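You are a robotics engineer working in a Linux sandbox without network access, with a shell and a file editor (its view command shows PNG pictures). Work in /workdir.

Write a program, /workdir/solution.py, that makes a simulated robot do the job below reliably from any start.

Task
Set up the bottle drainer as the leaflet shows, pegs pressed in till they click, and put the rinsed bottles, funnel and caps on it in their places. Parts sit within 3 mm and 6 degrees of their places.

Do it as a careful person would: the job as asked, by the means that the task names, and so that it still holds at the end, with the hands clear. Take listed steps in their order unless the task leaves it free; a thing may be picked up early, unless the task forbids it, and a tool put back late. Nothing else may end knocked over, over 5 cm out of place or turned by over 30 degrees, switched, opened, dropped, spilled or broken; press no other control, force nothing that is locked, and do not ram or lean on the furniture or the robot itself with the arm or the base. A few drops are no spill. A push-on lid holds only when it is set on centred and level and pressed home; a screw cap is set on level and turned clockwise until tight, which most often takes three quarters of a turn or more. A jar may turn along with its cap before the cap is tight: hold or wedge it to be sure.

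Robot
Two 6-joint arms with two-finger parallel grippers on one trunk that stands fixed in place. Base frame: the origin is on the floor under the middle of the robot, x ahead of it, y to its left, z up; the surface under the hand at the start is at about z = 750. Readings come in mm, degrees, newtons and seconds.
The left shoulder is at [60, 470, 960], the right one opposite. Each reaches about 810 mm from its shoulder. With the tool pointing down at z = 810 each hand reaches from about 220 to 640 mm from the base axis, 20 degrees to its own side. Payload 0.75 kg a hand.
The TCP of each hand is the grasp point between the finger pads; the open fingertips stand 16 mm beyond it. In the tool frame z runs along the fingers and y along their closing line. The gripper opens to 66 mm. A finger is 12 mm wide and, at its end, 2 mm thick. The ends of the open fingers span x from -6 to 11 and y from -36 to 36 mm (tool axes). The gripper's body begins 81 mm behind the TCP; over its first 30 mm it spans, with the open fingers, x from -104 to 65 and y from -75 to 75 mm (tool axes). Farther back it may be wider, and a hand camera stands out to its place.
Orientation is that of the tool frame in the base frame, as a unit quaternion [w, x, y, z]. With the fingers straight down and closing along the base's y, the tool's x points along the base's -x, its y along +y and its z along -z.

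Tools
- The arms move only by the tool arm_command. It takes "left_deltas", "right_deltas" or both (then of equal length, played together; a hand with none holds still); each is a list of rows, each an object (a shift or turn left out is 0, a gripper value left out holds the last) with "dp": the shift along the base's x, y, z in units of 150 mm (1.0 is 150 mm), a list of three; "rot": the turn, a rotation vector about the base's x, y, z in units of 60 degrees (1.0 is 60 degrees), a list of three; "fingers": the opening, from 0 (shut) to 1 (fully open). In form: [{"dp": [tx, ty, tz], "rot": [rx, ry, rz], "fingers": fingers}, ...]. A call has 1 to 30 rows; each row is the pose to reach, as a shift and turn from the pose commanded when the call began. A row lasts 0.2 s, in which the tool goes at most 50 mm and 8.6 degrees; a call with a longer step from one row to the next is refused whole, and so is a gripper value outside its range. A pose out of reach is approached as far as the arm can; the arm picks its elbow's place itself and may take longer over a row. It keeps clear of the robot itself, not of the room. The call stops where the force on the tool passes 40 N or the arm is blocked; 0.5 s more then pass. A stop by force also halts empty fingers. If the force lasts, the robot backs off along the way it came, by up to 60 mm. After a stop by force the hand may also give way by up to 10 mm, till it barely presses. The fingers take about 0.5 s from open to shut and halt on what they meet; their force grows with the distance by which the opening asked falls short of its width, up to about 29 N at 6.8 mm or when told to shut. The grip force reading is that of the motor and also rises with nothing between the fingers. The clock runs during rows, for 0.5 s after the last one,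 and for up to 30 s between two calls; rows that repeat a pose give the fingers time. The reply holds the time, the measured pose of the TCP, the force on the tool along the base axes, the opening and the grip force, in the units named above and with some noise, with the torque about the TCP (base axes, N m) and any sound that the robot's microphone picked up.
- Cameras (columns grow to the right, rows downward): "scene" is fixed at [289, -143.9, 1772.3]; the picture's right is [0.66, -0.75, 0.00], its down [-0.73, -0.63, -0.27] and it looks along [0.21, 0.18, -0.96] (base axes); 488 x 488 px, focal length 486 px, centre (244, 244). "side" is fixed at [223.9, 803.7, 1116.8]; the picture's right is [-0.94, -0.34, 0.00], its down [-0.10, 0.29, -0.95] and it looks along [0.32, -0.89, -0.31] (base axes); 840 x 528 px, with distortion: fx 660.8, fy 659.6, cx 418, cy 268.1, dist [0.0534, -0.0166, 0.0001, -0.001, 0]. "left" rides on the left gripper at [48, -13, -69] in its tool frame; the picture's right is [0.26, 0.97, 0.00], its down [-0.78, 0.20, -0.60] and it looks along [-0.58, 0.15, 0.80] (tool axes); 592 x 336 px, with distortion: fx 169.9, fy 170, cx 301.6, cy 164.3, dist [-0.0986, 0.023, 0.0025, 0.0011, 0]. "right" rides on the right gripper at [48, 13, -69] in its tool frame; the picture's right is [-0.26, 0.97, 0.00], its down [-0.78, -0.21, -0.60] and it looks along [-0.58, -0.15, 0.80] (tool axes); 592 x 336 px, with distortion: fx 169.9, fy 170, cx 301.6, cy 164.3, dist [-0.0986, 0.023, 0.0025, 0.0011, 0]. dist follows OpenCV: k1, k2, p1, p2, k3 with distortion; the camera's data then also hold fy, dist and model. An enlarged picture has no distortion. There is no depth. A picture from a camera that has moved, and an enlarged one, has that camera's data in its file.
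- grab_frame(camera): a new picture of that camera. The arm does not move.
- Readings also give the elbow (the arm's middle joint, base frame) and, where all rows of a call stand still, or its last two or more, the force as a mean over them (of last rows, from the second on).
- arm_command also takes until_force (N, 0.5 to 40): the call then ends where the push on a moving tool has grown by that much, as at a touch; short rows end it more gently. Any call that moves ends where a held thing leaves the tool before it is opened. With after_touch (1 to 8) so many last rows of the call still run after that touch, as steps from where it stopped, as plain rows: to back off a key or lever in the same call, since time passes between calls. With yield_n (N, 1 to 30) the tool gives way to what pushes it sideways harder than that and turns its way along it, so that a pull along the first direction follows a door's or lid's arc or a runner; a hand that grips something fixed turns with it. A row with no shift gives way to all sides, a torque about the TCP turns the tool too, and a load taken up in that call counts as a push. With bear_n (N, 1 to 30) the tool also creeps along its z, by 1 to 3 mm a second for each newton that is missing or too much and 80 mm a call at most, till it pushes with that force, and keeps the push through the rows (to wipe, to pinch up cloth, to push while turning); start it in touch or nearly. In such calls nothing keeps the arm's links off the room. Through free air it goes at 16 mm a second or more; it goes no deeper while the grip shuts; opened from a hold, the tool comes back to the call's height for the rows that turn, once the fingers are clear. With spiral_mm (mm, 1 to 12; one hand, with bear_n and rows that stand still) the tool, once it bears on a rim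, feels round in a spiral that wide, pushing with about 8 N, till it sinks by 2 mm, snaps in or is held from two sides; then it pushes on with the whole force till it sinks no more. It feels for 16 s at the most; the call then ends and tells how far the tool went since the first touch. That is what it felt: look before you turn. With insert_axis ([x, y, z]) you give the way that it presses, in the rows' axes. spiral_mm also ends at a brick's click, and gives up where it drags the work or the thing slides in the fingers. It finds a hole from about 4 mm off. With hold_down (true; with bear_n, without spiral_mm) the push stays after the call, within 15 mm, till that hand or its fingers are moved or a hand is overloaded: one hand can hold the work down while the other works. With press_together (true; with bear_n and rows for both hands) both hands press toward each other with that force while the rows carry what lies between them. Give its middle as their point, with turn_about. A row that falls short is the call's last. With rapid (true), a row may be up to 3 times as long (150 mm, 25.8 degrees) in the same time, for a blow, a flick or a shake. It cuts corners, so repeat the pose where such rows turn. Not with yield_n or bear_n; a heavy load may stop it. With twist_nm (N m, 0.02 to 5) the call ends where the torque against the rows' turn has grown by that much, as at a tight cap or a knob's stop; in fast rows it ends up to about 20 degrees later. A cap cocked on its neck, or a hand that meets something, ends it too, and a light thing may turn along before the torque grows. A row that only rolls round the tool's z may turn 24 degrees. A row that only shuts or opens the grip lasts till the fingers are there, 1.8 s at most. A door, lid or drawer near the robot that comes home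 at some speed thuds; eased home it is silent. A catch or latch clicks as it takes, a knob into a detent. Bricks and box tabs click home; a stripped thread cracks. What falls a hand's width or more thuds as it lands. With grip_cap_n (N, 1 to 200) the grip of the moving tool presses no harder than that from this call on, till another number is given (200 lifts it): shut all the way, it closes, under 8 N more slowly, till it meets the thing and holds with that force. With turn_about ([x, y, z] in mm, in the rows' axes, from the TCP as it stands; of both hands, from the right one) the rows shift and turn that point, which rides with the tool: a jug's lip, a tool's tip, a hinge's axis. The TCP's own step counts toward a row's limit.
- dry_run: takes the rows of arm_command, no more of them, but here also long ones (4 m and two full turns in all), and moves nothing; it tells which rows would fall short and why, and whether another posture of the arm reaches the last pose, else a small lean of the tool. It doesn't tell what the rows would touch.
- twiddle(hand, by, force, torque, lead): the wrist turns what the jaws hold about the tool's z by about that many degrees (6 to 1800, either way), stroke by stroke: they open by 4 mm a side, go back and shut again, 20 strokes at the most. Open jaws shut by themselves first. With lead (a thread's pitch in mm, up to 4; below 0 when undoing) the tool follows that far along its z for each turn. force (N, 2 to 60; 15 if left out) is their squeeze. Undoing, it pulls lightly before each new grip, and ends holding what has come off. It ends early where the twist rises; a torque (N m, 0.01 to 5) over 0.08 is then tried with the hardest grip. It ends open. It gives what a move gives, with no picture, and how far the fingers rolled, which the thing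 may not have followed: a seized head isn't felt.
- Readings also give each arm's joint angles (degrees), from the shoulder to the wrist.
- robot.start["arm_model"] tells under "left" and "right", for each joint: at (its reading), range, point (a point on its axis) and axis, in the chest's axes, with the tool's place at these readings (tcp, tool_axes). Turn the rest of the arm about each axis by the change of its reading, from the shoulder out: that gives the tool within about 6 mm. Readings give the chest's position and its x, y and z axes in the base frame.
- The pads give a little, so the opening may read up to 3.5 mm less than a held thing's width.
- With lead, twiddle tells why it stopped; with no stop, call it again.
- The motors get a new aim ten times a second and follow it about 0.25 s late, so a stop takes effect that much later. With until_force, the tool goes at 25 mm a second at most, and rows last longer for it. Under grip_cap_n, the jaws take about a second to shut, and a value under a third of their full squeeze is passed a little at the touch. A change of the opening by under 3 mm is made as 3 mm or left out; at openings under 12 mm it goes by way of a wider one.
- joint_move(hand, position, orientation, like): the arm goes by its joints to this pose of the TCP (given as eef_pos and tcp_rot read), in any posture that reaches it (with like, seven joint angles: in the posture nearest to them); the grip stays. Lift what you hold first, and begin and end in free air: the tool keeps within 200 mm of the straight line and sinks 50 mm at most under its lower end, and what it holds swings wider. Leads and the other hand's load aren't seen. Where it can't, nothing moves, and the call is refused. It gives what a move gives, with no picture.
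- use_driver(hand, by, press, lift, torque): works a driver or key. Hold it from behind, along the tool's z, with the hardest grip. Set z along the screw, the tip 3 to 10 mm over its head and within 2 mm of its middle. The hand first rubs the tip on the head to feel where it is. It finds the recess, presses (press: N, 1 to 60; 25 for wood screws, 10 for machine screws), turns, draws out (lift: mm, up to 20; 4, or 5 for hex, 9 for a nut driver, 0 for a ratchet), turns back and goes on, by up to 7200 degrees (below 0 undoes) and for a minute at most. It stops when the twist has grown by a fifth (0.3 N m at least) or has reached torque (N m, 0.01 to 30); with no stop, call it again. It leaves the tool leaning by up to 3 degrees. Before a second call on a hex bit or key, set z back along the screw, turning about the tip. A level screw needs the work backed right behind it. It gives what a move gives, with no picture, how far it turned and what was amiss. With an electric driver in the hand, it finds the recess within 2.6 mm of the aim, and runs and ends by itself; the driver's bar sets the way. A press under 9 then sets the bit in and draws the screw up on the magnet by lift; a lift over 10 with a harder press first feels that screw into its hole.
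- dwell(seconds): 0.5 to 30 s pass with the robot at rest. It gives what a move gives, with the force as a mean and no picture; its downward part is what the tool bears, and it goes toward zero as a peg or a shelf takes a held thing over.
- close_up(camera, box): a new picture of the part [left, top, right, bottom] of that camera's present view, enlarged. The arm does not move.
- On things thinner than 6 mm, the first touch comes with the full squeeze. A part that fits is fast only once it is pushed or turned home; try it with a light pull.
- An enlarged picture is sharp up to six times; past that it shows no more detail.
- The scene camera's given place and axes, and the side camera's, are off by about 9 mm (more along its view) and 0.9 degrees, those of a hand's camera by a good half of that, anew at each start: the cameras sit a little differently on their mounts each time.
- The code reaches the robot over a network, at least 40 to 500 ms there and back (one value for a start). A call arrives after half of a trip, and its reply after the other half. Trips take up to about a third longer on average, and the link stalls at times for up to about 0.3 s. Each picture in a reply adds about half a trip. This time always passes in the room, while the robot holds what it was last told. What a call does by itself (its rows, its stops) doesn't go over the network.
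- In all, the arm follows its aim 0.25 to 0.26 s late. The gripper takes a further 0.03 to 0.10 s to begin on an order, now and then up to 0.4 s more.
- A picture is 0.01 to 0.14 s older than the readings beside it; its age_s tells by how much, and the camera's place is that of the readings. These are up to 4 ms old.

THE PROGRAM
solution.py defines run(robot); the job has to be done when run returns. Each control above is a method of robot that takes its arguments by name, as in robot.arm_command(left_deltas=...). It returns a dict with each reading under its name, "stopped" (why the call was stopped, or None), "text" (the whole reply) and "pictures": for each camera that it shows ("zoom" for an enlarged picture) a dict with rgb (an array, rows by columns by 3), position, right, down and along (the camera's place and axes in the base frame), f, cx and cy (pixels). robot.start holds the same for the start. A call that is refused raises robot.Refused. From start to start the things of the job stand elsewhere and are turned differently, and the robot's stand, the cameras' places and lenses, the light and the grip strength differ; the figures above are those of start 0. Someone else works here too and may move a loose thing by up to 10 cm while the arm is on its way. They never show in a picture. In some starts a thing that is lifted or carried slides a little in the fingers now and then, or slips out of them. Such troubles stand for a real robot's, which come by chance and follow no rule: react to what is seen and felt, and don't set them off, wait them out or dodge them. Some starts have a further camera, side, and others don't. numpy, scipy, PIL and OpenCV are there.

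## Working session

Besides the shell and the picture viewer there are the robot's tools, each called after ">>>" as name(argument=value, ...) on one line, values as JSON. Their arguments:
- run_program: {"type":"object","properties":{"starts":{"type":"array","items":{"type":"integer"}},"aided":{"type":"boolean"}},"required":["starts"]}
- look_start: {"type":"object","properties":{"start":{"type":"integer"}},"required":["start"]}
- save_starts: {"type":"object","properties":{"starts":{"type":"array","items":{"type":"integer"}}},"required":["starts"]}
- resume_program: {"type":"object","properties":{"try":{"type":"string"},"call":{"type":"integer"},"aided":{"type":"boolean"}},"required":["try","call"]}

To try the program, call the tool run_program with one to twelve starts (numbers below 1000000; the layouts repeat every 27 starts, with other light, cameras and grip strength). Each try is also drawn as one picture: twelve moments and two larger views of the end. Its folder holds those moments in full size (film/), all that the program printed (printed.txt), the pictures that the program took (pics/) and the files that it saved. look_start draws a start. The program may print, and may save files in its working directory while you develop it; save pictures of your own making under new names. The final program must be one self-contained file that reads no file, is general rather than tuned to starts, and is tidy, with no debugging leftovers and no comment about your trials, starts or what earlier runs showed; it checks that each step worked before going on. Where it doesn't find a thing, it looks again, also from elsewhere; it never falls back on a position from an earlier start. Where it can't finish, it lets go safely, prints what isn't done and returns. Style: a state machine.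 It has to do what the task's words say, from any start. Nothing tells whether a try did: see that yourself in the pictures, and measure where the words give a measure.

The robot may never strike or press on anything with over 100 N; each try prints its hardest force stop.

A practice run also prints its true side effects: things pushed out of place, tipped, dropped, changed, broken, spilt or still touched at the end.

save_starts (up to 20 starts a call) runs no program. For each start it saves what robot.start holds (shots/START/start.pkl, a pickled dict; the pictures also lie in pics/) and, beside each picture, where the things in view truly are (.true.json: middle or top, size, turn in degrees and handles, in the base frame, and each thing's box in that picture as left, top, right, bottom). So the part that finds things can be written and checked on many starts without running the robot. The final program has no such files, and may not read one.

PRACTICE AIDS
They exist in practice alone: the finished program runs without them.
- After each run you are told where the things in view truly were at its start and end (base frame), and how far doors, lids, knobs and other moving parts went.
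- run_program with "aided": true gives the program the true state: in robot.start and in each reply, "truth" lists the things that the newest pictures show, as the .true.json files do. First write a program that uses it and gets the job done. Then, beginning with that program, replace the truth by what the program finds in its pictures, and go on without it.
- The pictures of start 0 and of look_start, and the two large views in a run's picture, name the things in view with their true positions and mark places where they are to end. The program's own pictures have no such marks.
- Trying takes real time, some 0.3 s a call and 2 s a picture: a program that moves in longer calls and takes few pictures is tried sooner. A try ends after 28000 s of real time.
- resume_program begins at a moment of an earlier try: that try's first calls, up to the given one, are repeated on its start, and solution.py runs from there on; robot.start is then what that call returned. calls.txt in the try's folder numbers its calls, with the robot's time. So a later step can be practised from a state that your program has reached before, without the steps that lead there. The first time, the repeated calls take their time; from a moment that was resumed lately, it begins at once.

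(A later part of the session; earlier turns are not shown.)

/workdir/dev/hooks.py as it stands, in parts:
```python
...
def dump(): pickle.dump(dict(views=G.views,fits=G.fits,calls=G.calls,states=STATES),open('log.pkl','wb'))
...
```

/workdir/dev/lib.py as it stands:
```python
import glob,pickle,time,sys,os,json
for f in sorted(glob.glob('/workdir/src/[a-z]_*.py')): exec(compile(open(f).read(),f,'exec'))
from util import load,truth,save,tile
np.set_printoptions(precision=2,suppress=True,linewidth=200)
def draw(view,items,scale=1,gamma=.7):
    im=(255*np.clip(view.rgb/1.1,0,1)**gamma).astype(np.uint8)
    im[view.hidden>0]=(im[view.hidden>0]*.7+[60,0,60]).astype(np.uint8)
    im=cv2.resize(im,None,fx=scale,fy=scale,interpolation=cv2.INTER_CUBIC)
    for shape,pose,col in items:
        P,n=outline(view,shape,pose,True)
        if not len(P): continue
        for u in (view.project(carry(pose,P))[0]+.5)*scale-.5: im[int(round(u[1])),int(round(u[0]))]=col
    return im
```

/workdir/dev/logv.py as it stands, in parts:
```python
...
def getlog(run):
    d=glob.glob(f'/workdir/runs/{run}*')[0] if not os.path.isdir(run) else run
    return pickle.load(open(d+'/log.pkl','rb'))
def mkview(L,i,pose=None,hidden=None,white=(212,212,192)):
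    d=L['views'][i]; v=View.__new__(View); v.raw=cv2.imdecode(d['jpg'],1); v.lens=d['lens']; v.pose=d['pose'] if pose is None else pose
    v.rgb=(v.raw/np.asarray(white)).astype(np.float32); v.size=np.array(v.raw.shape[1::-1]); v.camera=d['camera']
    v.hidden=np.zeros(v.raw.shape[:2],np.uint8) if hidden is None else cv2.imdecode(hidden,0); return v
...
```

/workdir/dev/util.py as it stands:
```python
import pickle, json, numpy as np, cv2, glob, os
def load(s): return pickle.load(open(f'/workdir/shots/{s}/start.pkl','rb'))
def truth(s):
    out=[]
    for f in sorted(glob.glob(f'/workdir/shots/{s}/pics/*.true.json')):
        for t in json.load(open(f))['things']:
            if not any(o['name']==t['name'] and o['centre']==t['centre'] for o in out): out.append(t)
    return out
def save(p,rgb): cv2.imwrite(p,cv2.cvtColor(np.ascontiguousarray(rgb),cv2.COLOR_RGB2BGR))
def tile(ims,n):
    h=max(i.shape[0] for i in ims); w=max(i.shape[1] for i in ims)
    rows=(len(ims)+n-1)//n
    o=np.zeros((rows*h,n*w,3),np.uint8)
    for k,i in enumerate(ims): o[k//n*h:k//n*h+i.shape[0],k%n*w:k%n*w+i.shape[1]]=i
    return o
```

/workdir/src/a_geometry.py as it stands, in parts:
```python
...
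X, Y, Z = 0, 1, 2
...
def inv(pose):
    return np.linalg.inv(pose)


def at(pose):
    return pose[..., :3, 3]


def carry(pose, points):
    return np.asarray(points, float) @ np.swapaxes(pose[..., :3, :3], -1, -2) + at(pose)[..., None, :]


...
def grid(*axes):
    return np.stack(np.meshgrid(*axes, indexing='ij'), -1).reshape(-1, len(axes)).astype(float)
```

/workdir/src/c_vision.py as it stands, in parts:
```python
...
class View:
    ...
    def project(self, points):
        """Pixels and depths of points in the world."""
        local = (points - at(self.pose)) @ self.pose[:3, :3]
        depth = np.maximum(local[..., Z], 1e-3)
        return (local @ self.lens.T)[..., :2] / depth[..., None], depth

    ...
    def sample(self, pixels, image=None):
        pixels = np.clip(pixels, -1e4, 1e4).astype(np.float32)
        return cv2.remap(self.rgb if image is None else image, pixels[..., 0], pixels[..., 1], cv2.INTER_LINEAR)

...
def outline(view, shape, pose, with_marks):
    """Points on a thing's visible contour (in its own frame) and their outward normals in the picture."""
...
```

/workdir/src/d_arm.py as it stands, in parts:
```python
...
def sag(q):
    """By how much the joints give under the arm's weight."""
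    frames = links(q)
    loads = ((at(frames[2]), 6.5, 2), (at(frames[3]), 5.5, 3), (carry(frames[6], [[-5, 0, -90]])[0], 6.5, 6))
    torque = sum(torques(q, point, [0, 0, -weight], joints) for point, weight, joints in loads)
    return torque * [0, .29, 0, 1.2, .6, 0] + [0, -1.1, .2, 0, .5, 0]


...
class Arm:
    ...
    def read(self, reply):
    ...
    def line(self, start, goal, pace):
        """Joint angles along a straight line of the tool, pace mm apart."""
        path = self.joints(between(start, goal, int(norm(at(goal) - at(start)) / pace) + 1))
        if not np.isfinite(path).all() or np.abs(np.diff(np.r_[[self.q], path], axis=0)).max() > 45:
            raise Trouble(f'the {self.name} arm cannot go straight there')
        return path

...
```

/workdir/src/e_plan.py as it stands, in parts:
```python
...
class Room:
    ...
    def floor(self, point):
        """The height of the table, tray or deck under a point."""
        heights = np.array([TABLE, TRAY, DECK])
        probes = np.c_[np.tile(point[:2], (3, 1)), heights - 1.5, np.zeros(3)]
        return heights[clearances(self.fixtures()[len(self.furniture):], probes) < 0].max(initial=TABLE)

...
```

View /workdir/v/log.png

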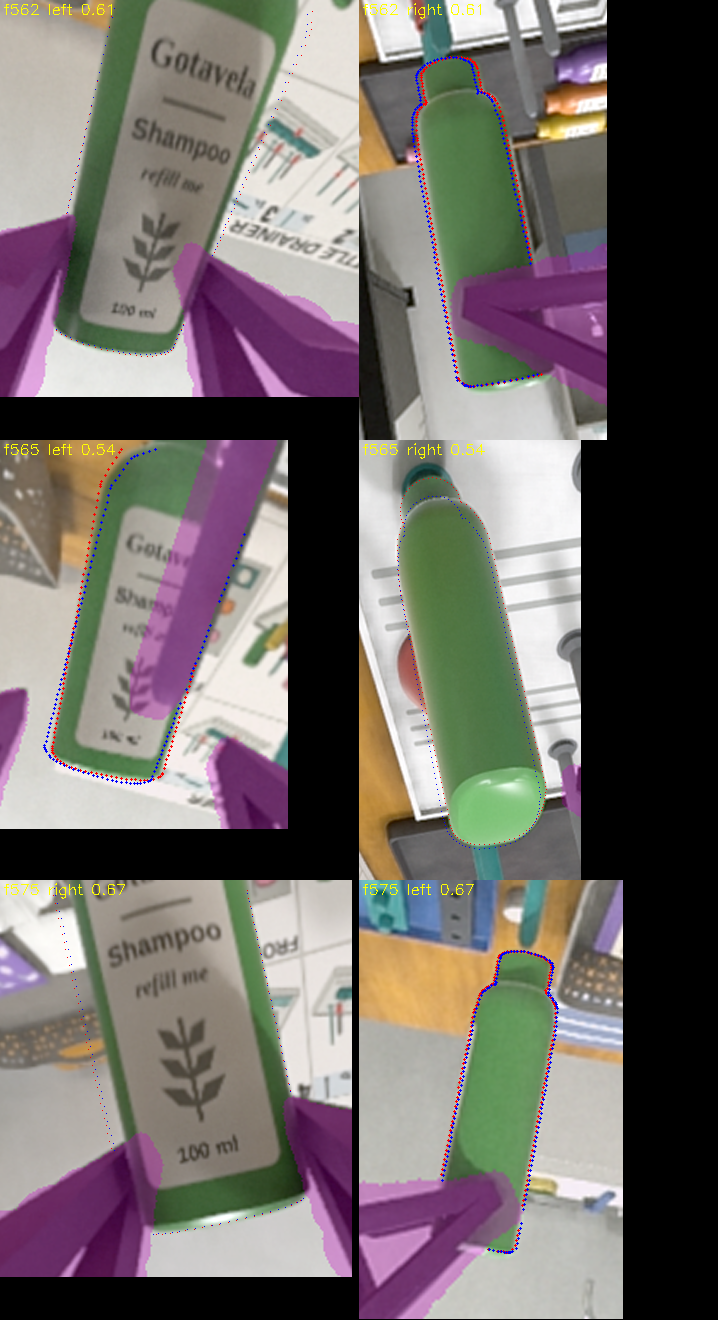

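```bash
cd /workdir/dev; python logv.py 016_start7 v122 v123 v124 v125 v126 v127
```

```text
138 views 837 fits
```

View /workdir/v/log.png

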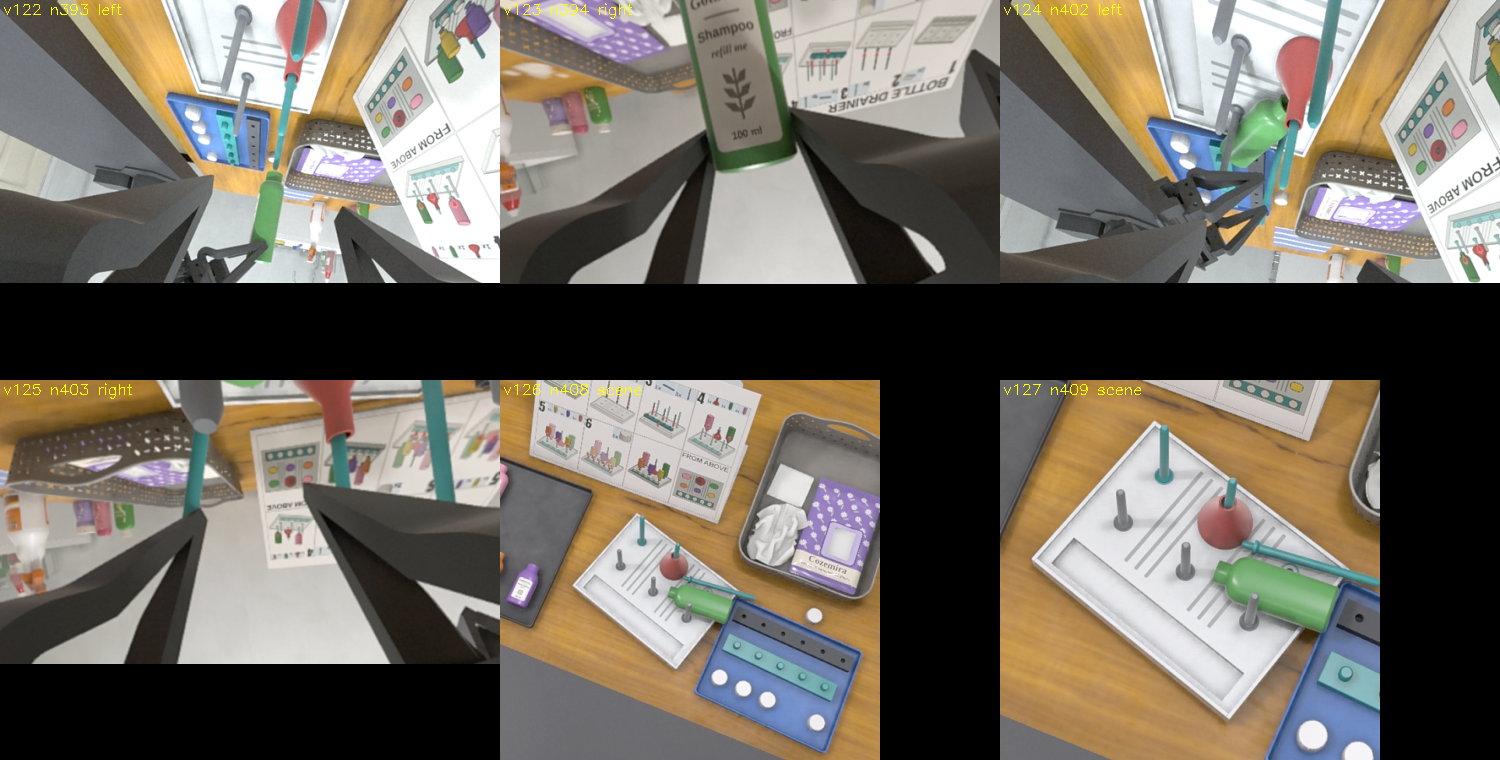

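```bash
cd /workdir/dev; python logv.py 016_start19 f887 f893 f899 -g; grep -v "'scene'\|DRAINER" ../runs/016_start19/trace.txt | grep -A42 "== fetch pink" | cut -c1-150
```

```text
176 views 905 fits
[497 907] == fetch pink bottle  cpu 51
[499 917]     settle left 2 err [ 1.23  0.17  3.7   0.33 -0.35 -0.87] q [-20.  34.  88.  12.  42. 152.]
[500 917]     fit#884 BIG_BOTTLE pink ['left'] sup 1.00/138 [ 0.51 -0.43  0.88  0.05  0.03  0.21]
[501 920]     settle left 1 err [ 0.89 -0.32  0.61  0.07 -0.01 -0.32] q [-20.  37.  87.  12.  41. 151.]
[502 922]     steer left err [ 0.07  1.8  -0.02  0.22 -0.03  0.4 ]
[503 923]     gripped left 43.7 N 28.3
[504 925] == align pink bottle left h95 tilt75 head180 roll0 cpu 51
[507 940]     settle left 2 err [ 1.66 -1.12  6.21  0.63 -0.41 -0.86] q [-52.  49.  48.  80.  49. -88.]
[510 945]     fit#887 BIG_BOTTLE pink ['left', 'right'] sup 0.79/234 [ 0.75 -0.59  1.33  3.58 -0.23  1.92]
[510 945]   measure slide 3.2 offset [  0.84  -1.18 146.24] turn [ 1.58 -0.63 -5.  ]
[513 952]     settle left 3 err [-0.89 -1.14 -1.77 -0.08  0.24 -0.02] q [-53.  53.  43.  79.  54. -90.]
[515 952]     fit#890 BIG_BOTTLE pink ['left', 'right'] sup 0.66/229 [-0.02  0.68 -0.05  1.33  0.57  1.94]
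[515 952]   measure slide 3.6 offset [ -1.21   3.42 127.18] turn [ 1.38  0.92 -1.85]
[517 958]     settle left 2 err [ 0.01  0.61 -0.25 -0.05 -0.19  0.16] q [-53.  55.  40.  79.  56. -91.]
[519 958]     fit#893 BIG_BOTTLE pink ['left', 'right'] sup 0.65/232 [-1.86  0.68  1.39  2.82  1.97 -2.1 ]
[519 958]   measure slide 5.0 offset [ -0.32  -3.43 130.18] turn [-3.01  1.29 -2.14]
[522 965]     settle left 3 err [-0.94  0.4  -2.41  0.13  0.13  0.14] q [-54.  58.  36.  81.  60. -88.]
[524 965]     fit#896 BIG_BOTTLE pink ['left', 'right'] sup 0.59/231 [-0.27  0.3   0.16  1.33  0.28  0.22]
[524 965]   measure slide 0.9 offset [ -1.21   0.84 126.76] turn [ 0.    0.39 -1.18]
[526 971]     settle left 2 err [ 0.03 -0.15 -0.02 -0.4  -0.02 -0.02] q [-54.  60.  31.  80.  62. -87.]
[528 971]     fit#899 BIG_BOTTLE pink ['left', 'right'] sup 0.66/227 [ 0.48  0.24 -0.19  1.53 -0.66  0.56]
[528 971]   measure slide 1.3 offset [  0.71  -0.25 128.64] turn [-0.07 -0.63 -1.59]
[528 971] == lower pink bottle left h94 tilt75 head0 roll0 cpu 52
[529 973]     steer left err [ 1.13  2.37  4.    0.24 -0.47  0.2 ]
[530 976]     steer left err [-1.17 -1.72 -0.25 -0.18  0.12 -0.1 ]
[531 978]     steer left err [-1.24 -1.19 -0.27  0.04  0.1  -0.16]
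[532 978]     steer left err [ 1.05  0.37  4.99 -0.55 -0.48 -0.06]
[533 980]     steer left err [-0.15  2.46  0.92 -0.08 -0.27 -0.  ]
[535 982] == check pink bottle left h94 tilt75 head0 roll0 cpu 53
[537 982]     fit#902 BIG_BOTTLE pink ['left', 'right'] sup 0.74/241 [-1.12 -0.89 -0.47  0.21 -1.36  1.95]
[537 982]   seat [   0.66    1.66   -0.45    2.12    0.27 -178.04] miss [2.6  2.38]
[537 982] == fetch purple bottle  cpu 53
[538 989]     settle left 1 err [ 3.59  1.15 10.44 -0.99 -0.97 -0.3 ] q [-38.  39.  76.   3.  62. -41.]
[539 989]     fit#903 SMALL_BOTTLE purple ['left'] sup 0.99/178 [ 0.31 -0.42  0.74  0.02 -0.07  0.19]
[541 994]     settle left 2 err [ 0.26 -0.94  1.14 -0.08  0.03  0.14] q [-38.  42.  76.   4.  61. -42.]
[542 996]     steer left err [-0.58  1.16 -0.95  0.02 -0.12 -0.03]
[543 997]     gripped left 36.6 N 28.9
[544 998] == hand_over purple bottle left h36 tilt90 head180 roll180 cpu 53
[547 1014]     settle right 2 err [-0.02  2.65 -5.63 -1.15  0.05  0.32] q [  95.   26.  130. -123.   98.  143.]
[548 1016]     steer right err [-0.52 -0.63 -1.01  0.01 -0.12  0.22]
[550 1016]     fit#904 SMALL_BOTTLE purple ['right', 'left'] sup 0.43/239 [ 0.55  0.68  1.59 -0.31 -1.84 -0.27]
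[550 1016] TROUBLE hand_over purple bottle the purple bottle is not where it was
```

View /workdir/v/log.png

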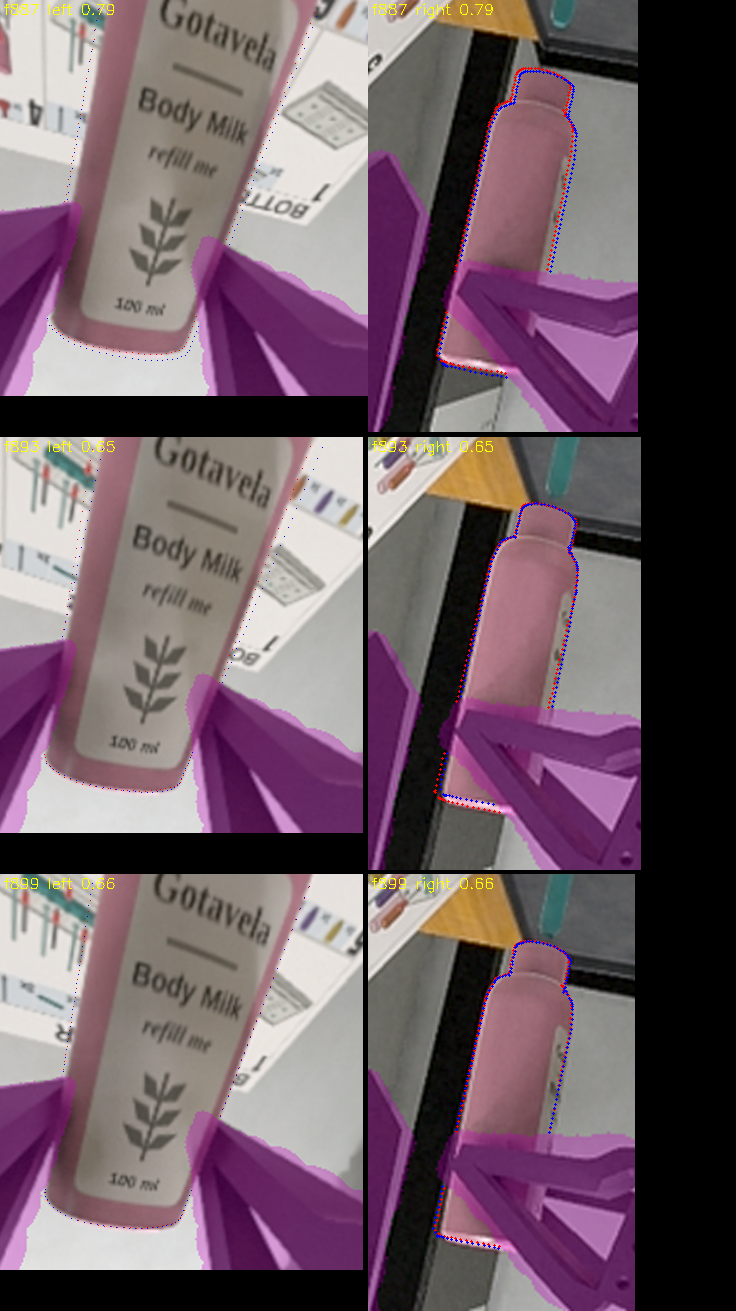

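```bash
cd /workdir/dev; python - <<'E'
from logv import *
L=getlog('016_start19')
def rect(k,j=0,s=4,pose=None):
    f=L['fits'][k]; v=mkview(L,*f['views'][j]); pose=f['guess'] if pose is None else f[pose]; sh=globals()[f['shape']]
    zs=np.arange(130,-8,-1/s); ys=np.arange(-35,35,1/s)
    P=carry(pose,grid([0],ys,zs)); im=v.sample(v.project(P)[0].reshape(len(ys),len(zs),2)).transpose(1,0,2)
    im=np.ascontiguousarray((255*np.clip(im/1.1,0,1)**.7).astype(np.uint8))
    u=v.project(carry(pose,outline(v,sh,pose,True)[0]))[0]
    loc=inv(pose)@v.pose; rays=np.c_[u,np.ones(len(u))]@(loc[:3,:3]@inv(v.lens)).T; p=at(loc)+rays*(-loc[0,3]/rays[:,0])[:,None]
    for x,y,z in p: cv2.circle(im,(int((y+35)*s),int((130-z)*s)),0,(255,0,0),-1)
    cv2.putText(im,f'{k} {v.camera} {[round(x) for x in L["views"][f["views"][j][0]]["opening"].values()]}',(3,14),0,.5,(255,255,0),1); return im
ims=[rect(722,pose='pose'),rect(723),rect(828),rect(723,1),rect(831),rect(884,pose='pose'),rect(887),rect(903,pose='pose'),rect(904),rect(904,1)]
save('/workdir/v/log.png',tile(ims,5))
E
```

```text
(no output)
```

View /workdir/v/log.png

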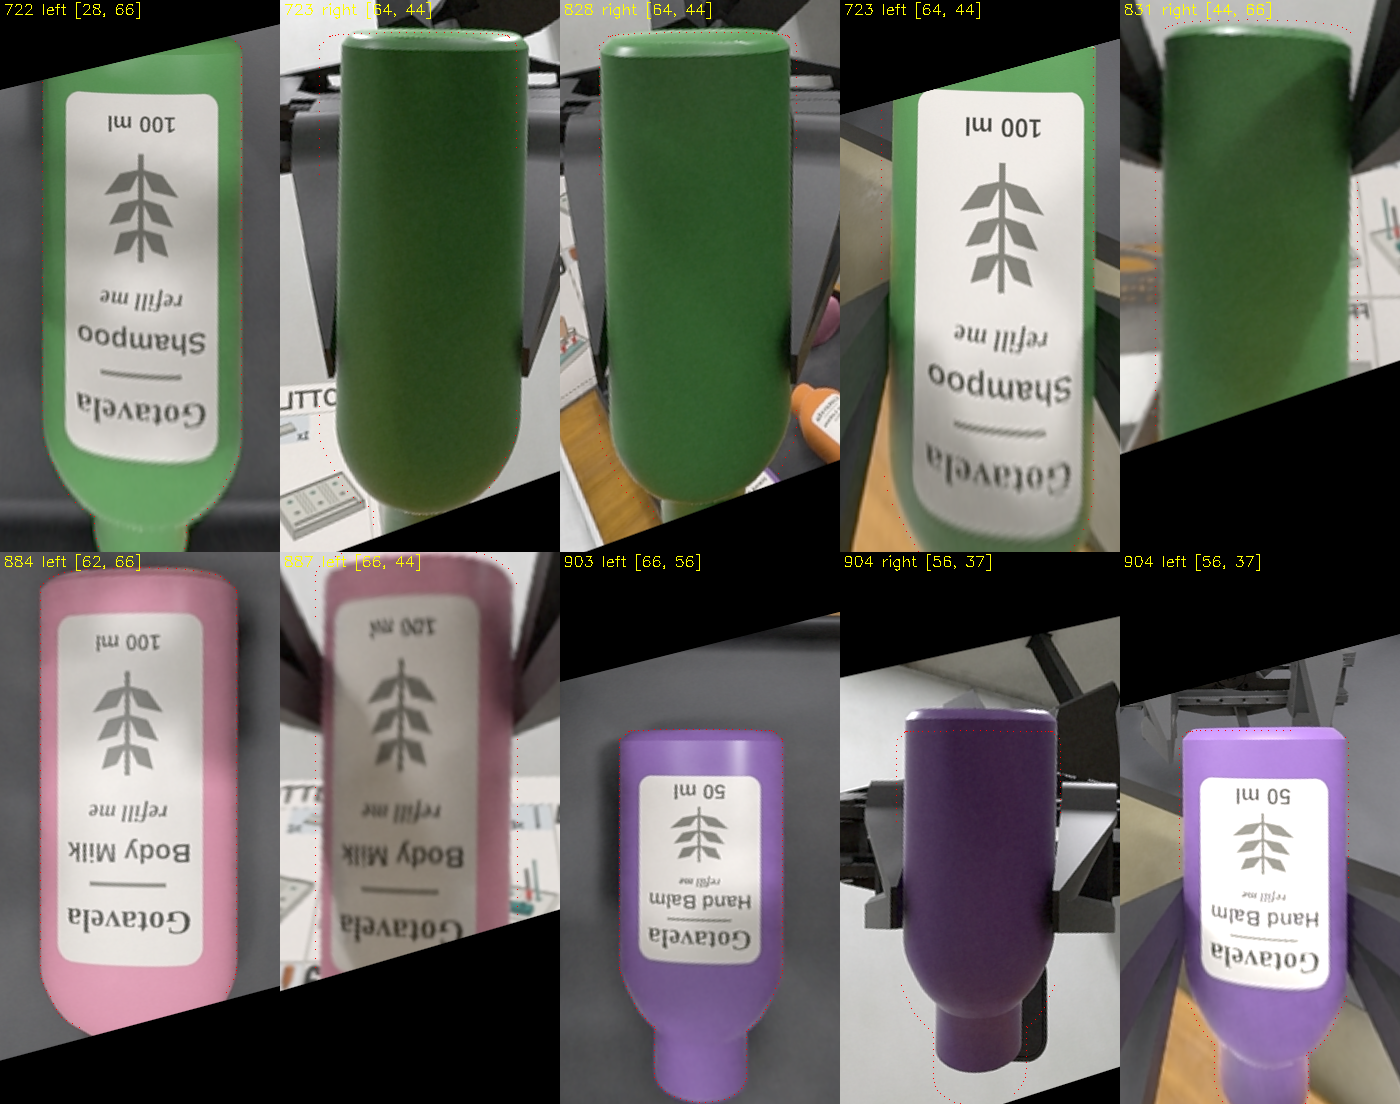

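```bash
cd /workdir/dev; cat > an10.py <<'E'
from logv import *
import matplotlib; matplotlib.use('Agg'); import matplotlib.pyplot as plt
rows=[]
for run in sys.argv[1:]:
    L=getlog(run); last={}
    for c in L['calls']:
        p=np.r_[[c['a0']],c['path']]; h=c['h']
        if c['who'] in('follow','settle') and h in last:
            d=np.diff(p,axis=0); way=np.zeros(6); run_=np.zeros(6); 
            for j in range(6):
                x=d[:,j]; x=x[np.abs(x)>1e-6]
                if len(x):
                    s=np.sign(x[-1]); k=len(x)
                    while k>0 and np.sign(x[k-1])==s: k-=1
                    way[j]=s; run_[j]=abs(x[k:].sum())
            hold=int((np.abs(d[::-1]).max(1)<1e-6).cumprod().sum())
            rows.append((run,h,c['n'],c['who'],c['q'],c['aim']-c['q']+sag(c['q']),way,run_,hold,c['q']-last[h],np.abs(d[len(d)-1-hold]) if hold<len(d) else np.zeros(6)))
        last[h]=c['q']
fig,ax=plt.subplots(6,3,figsize=(16,14))
for k,run in enumerate(sys.argv[1:]):
  for j in range(6):
    for h,m in(('right','o'),('left','x')):
        R=[r for r in rows if r[0]==run and r[1]==h and r[8]>=1 and abs(r[9][j])>.1 and r[7][j]>[1,3,1.2,1.2,1.2,1.2][j]]
        ax[j,k].scatter([r[4][j] for r in R],[r[5][j] for r in R],c=['r' if r[6][j]>0 else 'b' for r in R],marker=m,s=14)
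    ax[j,k].grid(); ax[j,k].set_title(f'{run} J{j+1}')
plt.tight_layout(); plt.savefig('/workdir/v/log.png',dpi=85)
pickle.dump(rows,open('/tmp/rows.pkl','wb'))
E
python an10.py 016_start13 016_start7 016_start19
```

```text
Traceback (most recent call last):
  File "/workdir/dev/an10.py", line 2, in <module>
    import matplotlib; matplotlib.use('Agg'); import matplotlib.pyplot as plt
    ^^^^^^^^^^^^^^^^^
ModuleNotFoundError: No module named 'matplotlib'
```

View /workdir/v/log.png

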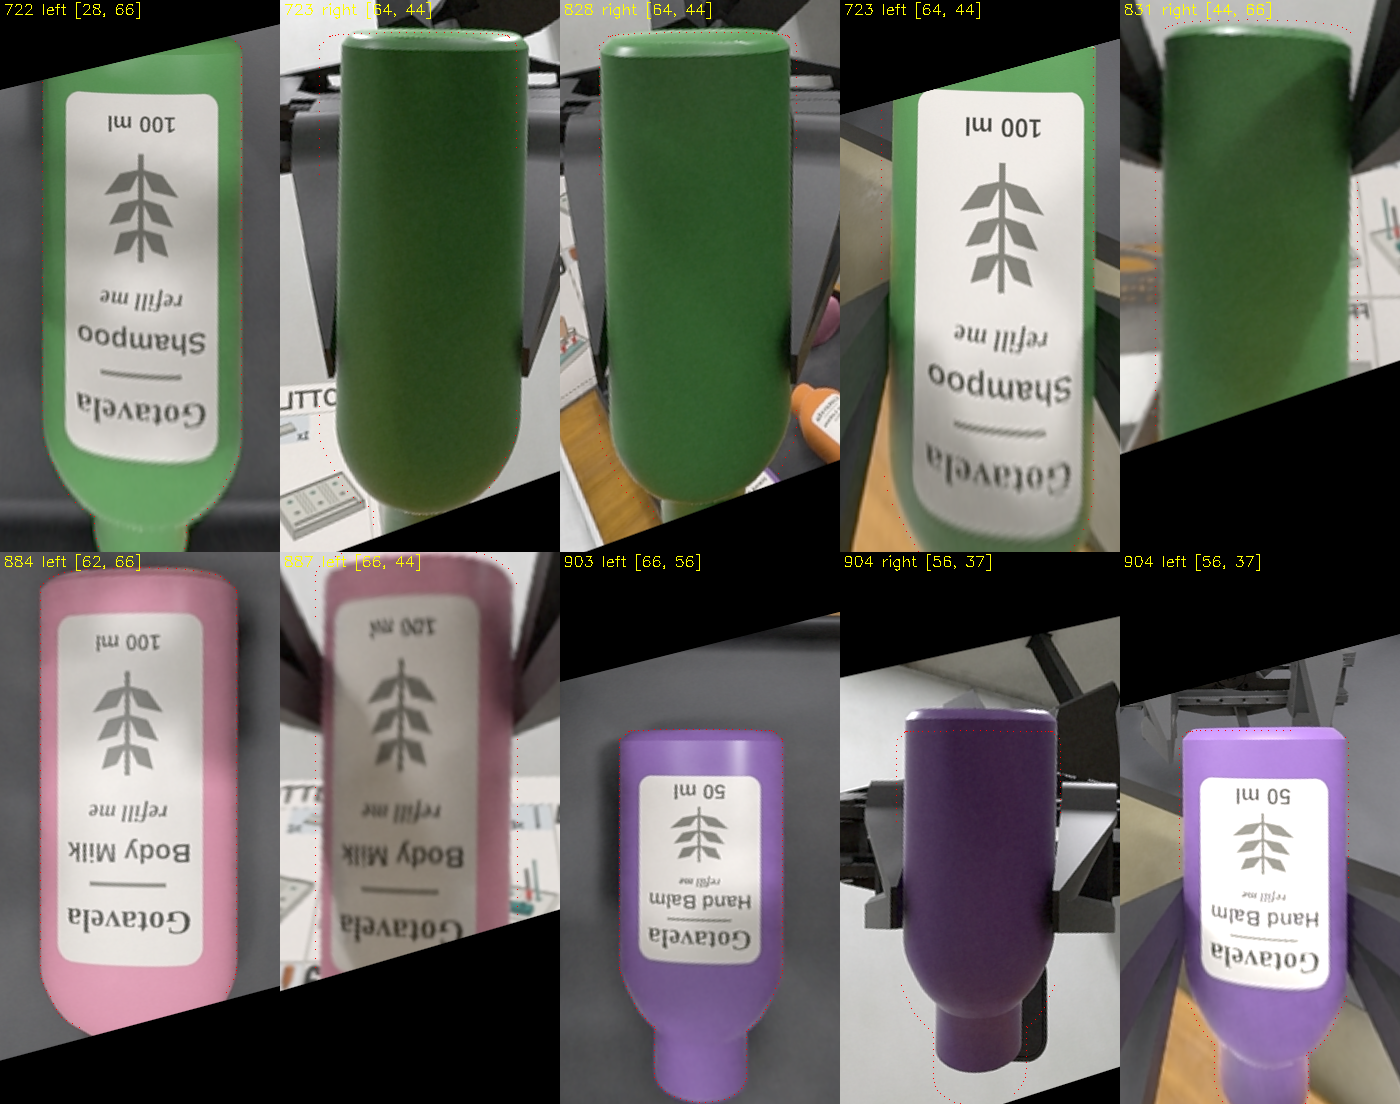

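```bash
cd /workdir/dev; cat >> util.py <<'E'
def scatter(series,title='',W=480,H=230,xl=None,yl=None,lines=False):
    """series: list of (x,y,colour,filled)"""
    im=np.full((H,W,3),255,np.uint8); X=np.concatenate([s[0] for s in series]); Y=np.concatenate([s[1] for s in series])
    if not len(X): return im
    xl=xl or (X.min()-1e-3,X.max()+1e-3); yl=yl or (Y.min()-1e-3,Y.max()+1e-3)
    px=lambda x:int(40+(x-xl[0])/(xl[1]-xl[0])*(W-50)); py=lambda y:int(H-18-(y-yl[0])/(yl[1]-yl[0])*(H-34))
    def ticks(l):
        s=10**np.floor(np.log10((l[1]-l[0])/3)); s*=[1,2,5][int(np.searchsorted([2,4.5],(l[1]-l[0])/3/s))]; return np.arange(np.ceil(l[0]/s)*s,l[1],s)
    for t in ticks(xl): cv2.line(im,(px(t),14),(px(t),H-18),(220,)*3); cv2.putText(im,'%g'%round(t,4),(px(t)-10,H-4),0,.38,(0,0,0))
    for t in ticks(yl): cv2.line(im,(40,py(t)),(W-10,py(t)),(220,)*3); cv2.putText(im,'%g'%round(t,4),(2,py(t)+4),0,.38,(0,0,0))
    for x,y,c,f in series:
        for a,b in zip(x,y): cv2.circle(im,(px(a),py(b)),2,c,-1 if f else 1)
        if lines: cv2.polylines(im,[np.array([(px(a),py(b)) for a,b in zip(x,y)],np.int32)],False,c)
    cv2.putText(im,title,(45,11),0,.42,(0,0,0)); return im
E
sed -i 's/from util import load,truth,save,tile/from util import load,truth,save,tile,scatter/' lib.py
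python - <<'E'
s=open('an10.py').read()
s=s.replace("import matplotlib; matplotlib.use('Agg'); import matplotlib.pyplot as plt\n","")
s=s[:s.index('fig,ax')]+'''ims=[]
for j in range(6):
  for run in sys.argv[1:]:
    S=[]
    for h in('right','left'):
      for w,c in((1,(255,0,0)),(-1,(0,0,255))):
        R=[r for r in rows if r[0]==run and r[1]==h and r[8]>=1 and abs(r[9][j])>.1 and r[7][j]>[1,3,1.2,1.2,1.2,1.2][j] and r[6][j]==w]
        S.append(([r[4][j] for r in R],[r[5][j] for r in R],c,h=='right'))
    ims.append(scatter(S,f'{run} J{j+1}',yl=(-2.2,2.2) if j else (-1,1)))
save('/workdir/v/log.png',tile(ims,len(sys.argv)-1))
pickle.dump(rows,open('/tmp/rows.pkl','wb'))
'''
open('an10.py','w').write(s)
E
python an10.py 016_start13 016_start7 016_start19
```

```text
(no output)
```

View /workdir/v/log.png

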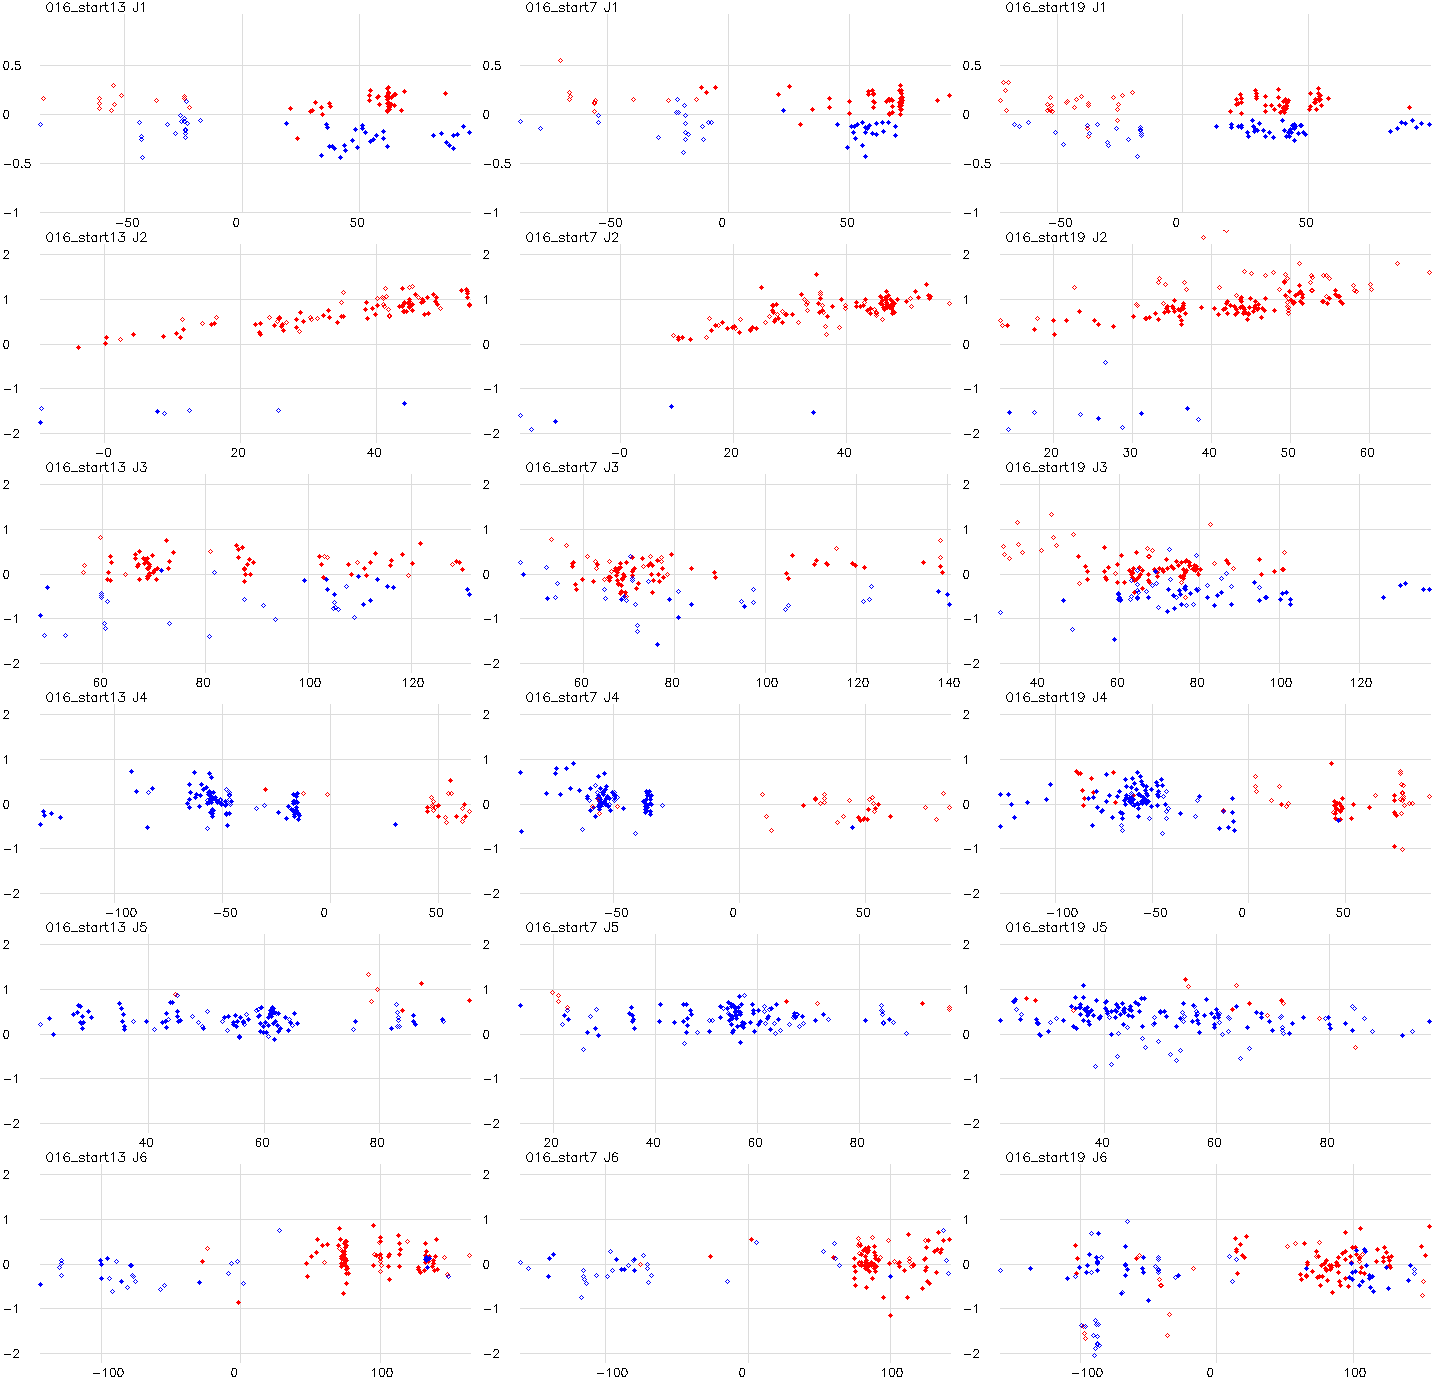

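```bash
cd /workdir/dev; python - <<'E'
from logv import *
D=[];S=[]
for run in('016_start13','016_start7','016_start19'):
    L=getlog(run); C=L['calls']
    for a,b in zip(C,C[1:]):
        if a['who']==b['who']=='settle' and a['h']==b['h'] and len(b['path'])==9 and np.abs(b['aim']-a['aim']).max()<1.2 and (a['way']==b['way']).all() and len(a['path'])==9:
            D.append(np.r_[(b['aim']-a['aim'])*b['way'],(b['q']-a['q'])*b['way']])
        if b['who']=='follow' and a['h']==b['h'] and len(b['path'])<=4 and a['who'] in('follow',) and (a['way']*b['way']>.9).all():
            S.append(np.r_[(b['aim']-a['aim'])*b['way'],(b['q']-a['q'])*b['way']])
D=np.array(D);S=np.array(S); print(len(D),len(S)); print('rms',(D[:,6:]-D[:,:6]).std(0))
save('/workdir/v/log.png',tile([scatter([(D[:,j],D[:,6+j],(255,0,0),1),(S[:,j],S[:,6+j],(0,0,255),1)],f'J{j+1} dq vs daim',H=320,xl=(-1,1.5),yl=(-1,1.5)) for j in range(6)],3))
E
cat exp4.py | head -40; ls ../runs
```

```text
95 1
rms [0.09 0.17 0.29 0.24 0.23 0.32]
def body(j):
    j.survey(); mark('surveyed')
    for t in j.room.things: say(t.name,None if t.pose is None else carry(t.pose,[t.shape.middle])[0])
    j.learn_arms(); mark('calibrated')
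    for a in(j.right,j.left): say(a.name,a.errors)
    say('deck',at(j.room.deck),yaw(j.room.deck))
    t=thing('right long peg'); arm=j.right; take,put=best(j,arm,t)
    j.take(t,take); mark('taken'); say('opening',arm.opening)
    tool=lambda deck,h: shift(0,0,h)@deck@t.place@put.turn@inv(arm.grip)
    ways=np.array([tool(j.room.deck,h) for h in(30,0)])
    j.station(j.left,arm,ways,carry(j.room.deck@t.place,[[0,0,0],[0,0,25],[0,0,45]]))
    j.approach(arm,ways[0],np.array([0,0,-12.]))
    deck=j.measure(arm); mark('measured')
    j.eyes.look('left',j.eyes.around(t.shape,arm.tool()@arm.grip,25))
    j.eyes.look('right',carry(arm.tool()@arm.grip,grid([-15,15],[-15,15],[-35,15])))
    arm.settle(tool(deck,18),np.array([0,0,-12.]),within=.5,rounds=4)
    deck=j.measure(arm); mark('settled')
    rel=lambda: untwist(inv(deck@t.place@put.turn)@arm.tool()@arm.grip)
    say('rel',rel())
    arm.nudge(tool(deck,4),3); say('down',rel(),arm.reply['right_ft_force']); mark('down')
    base=arm.aim.copy(); q0=arm.q.copy()
    point=at(arm.tool()@arm.grip)-at(arm.shoulder)
    for f in(4,8,12,16,20,24,28):
        ok=arm.send([base+torques(q0+arm.errors[:6],point,[0,0,-g])/STIFFNESS for g in(f-2,f,f)])
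        say('press',f,rel(),arm.reply['right_ft_force'],arm.opening)
        if not ok or 'click' in arm.reply['text']: break
    j.eyes.look('left',j.eyes.around(t.shape,arm.tool()@arm.grip,25))
    arm.send(np.linspace(arm.aim,arm.q-sag(arm.q),4)); say('eased',rel(),arm.reply['right_ft_force'])
    arm.fingers(loose(t.shape)); say('open',rel()); arm.held=None; t.seat=t.place
    arm.glide(arm.tool()@shift(0,0,-40))
    for c in('left','right'): j.eyes.fit([j.eyes.look(c,j.eyes.around(t.shape,j.room.pose(t),10))],t,j.room.pose(t),[2,2,5,1,1,1])
    mark('placed')
run=dev(body)
003_start7
004_start7
006_start13
007_start13
007_start22
008_start13
008_start22
009_start13
010_start13
011_start13
012_start13
013_start13
014_start13
014_start7
015_start13
016_start13
016_start19
016_start7
```

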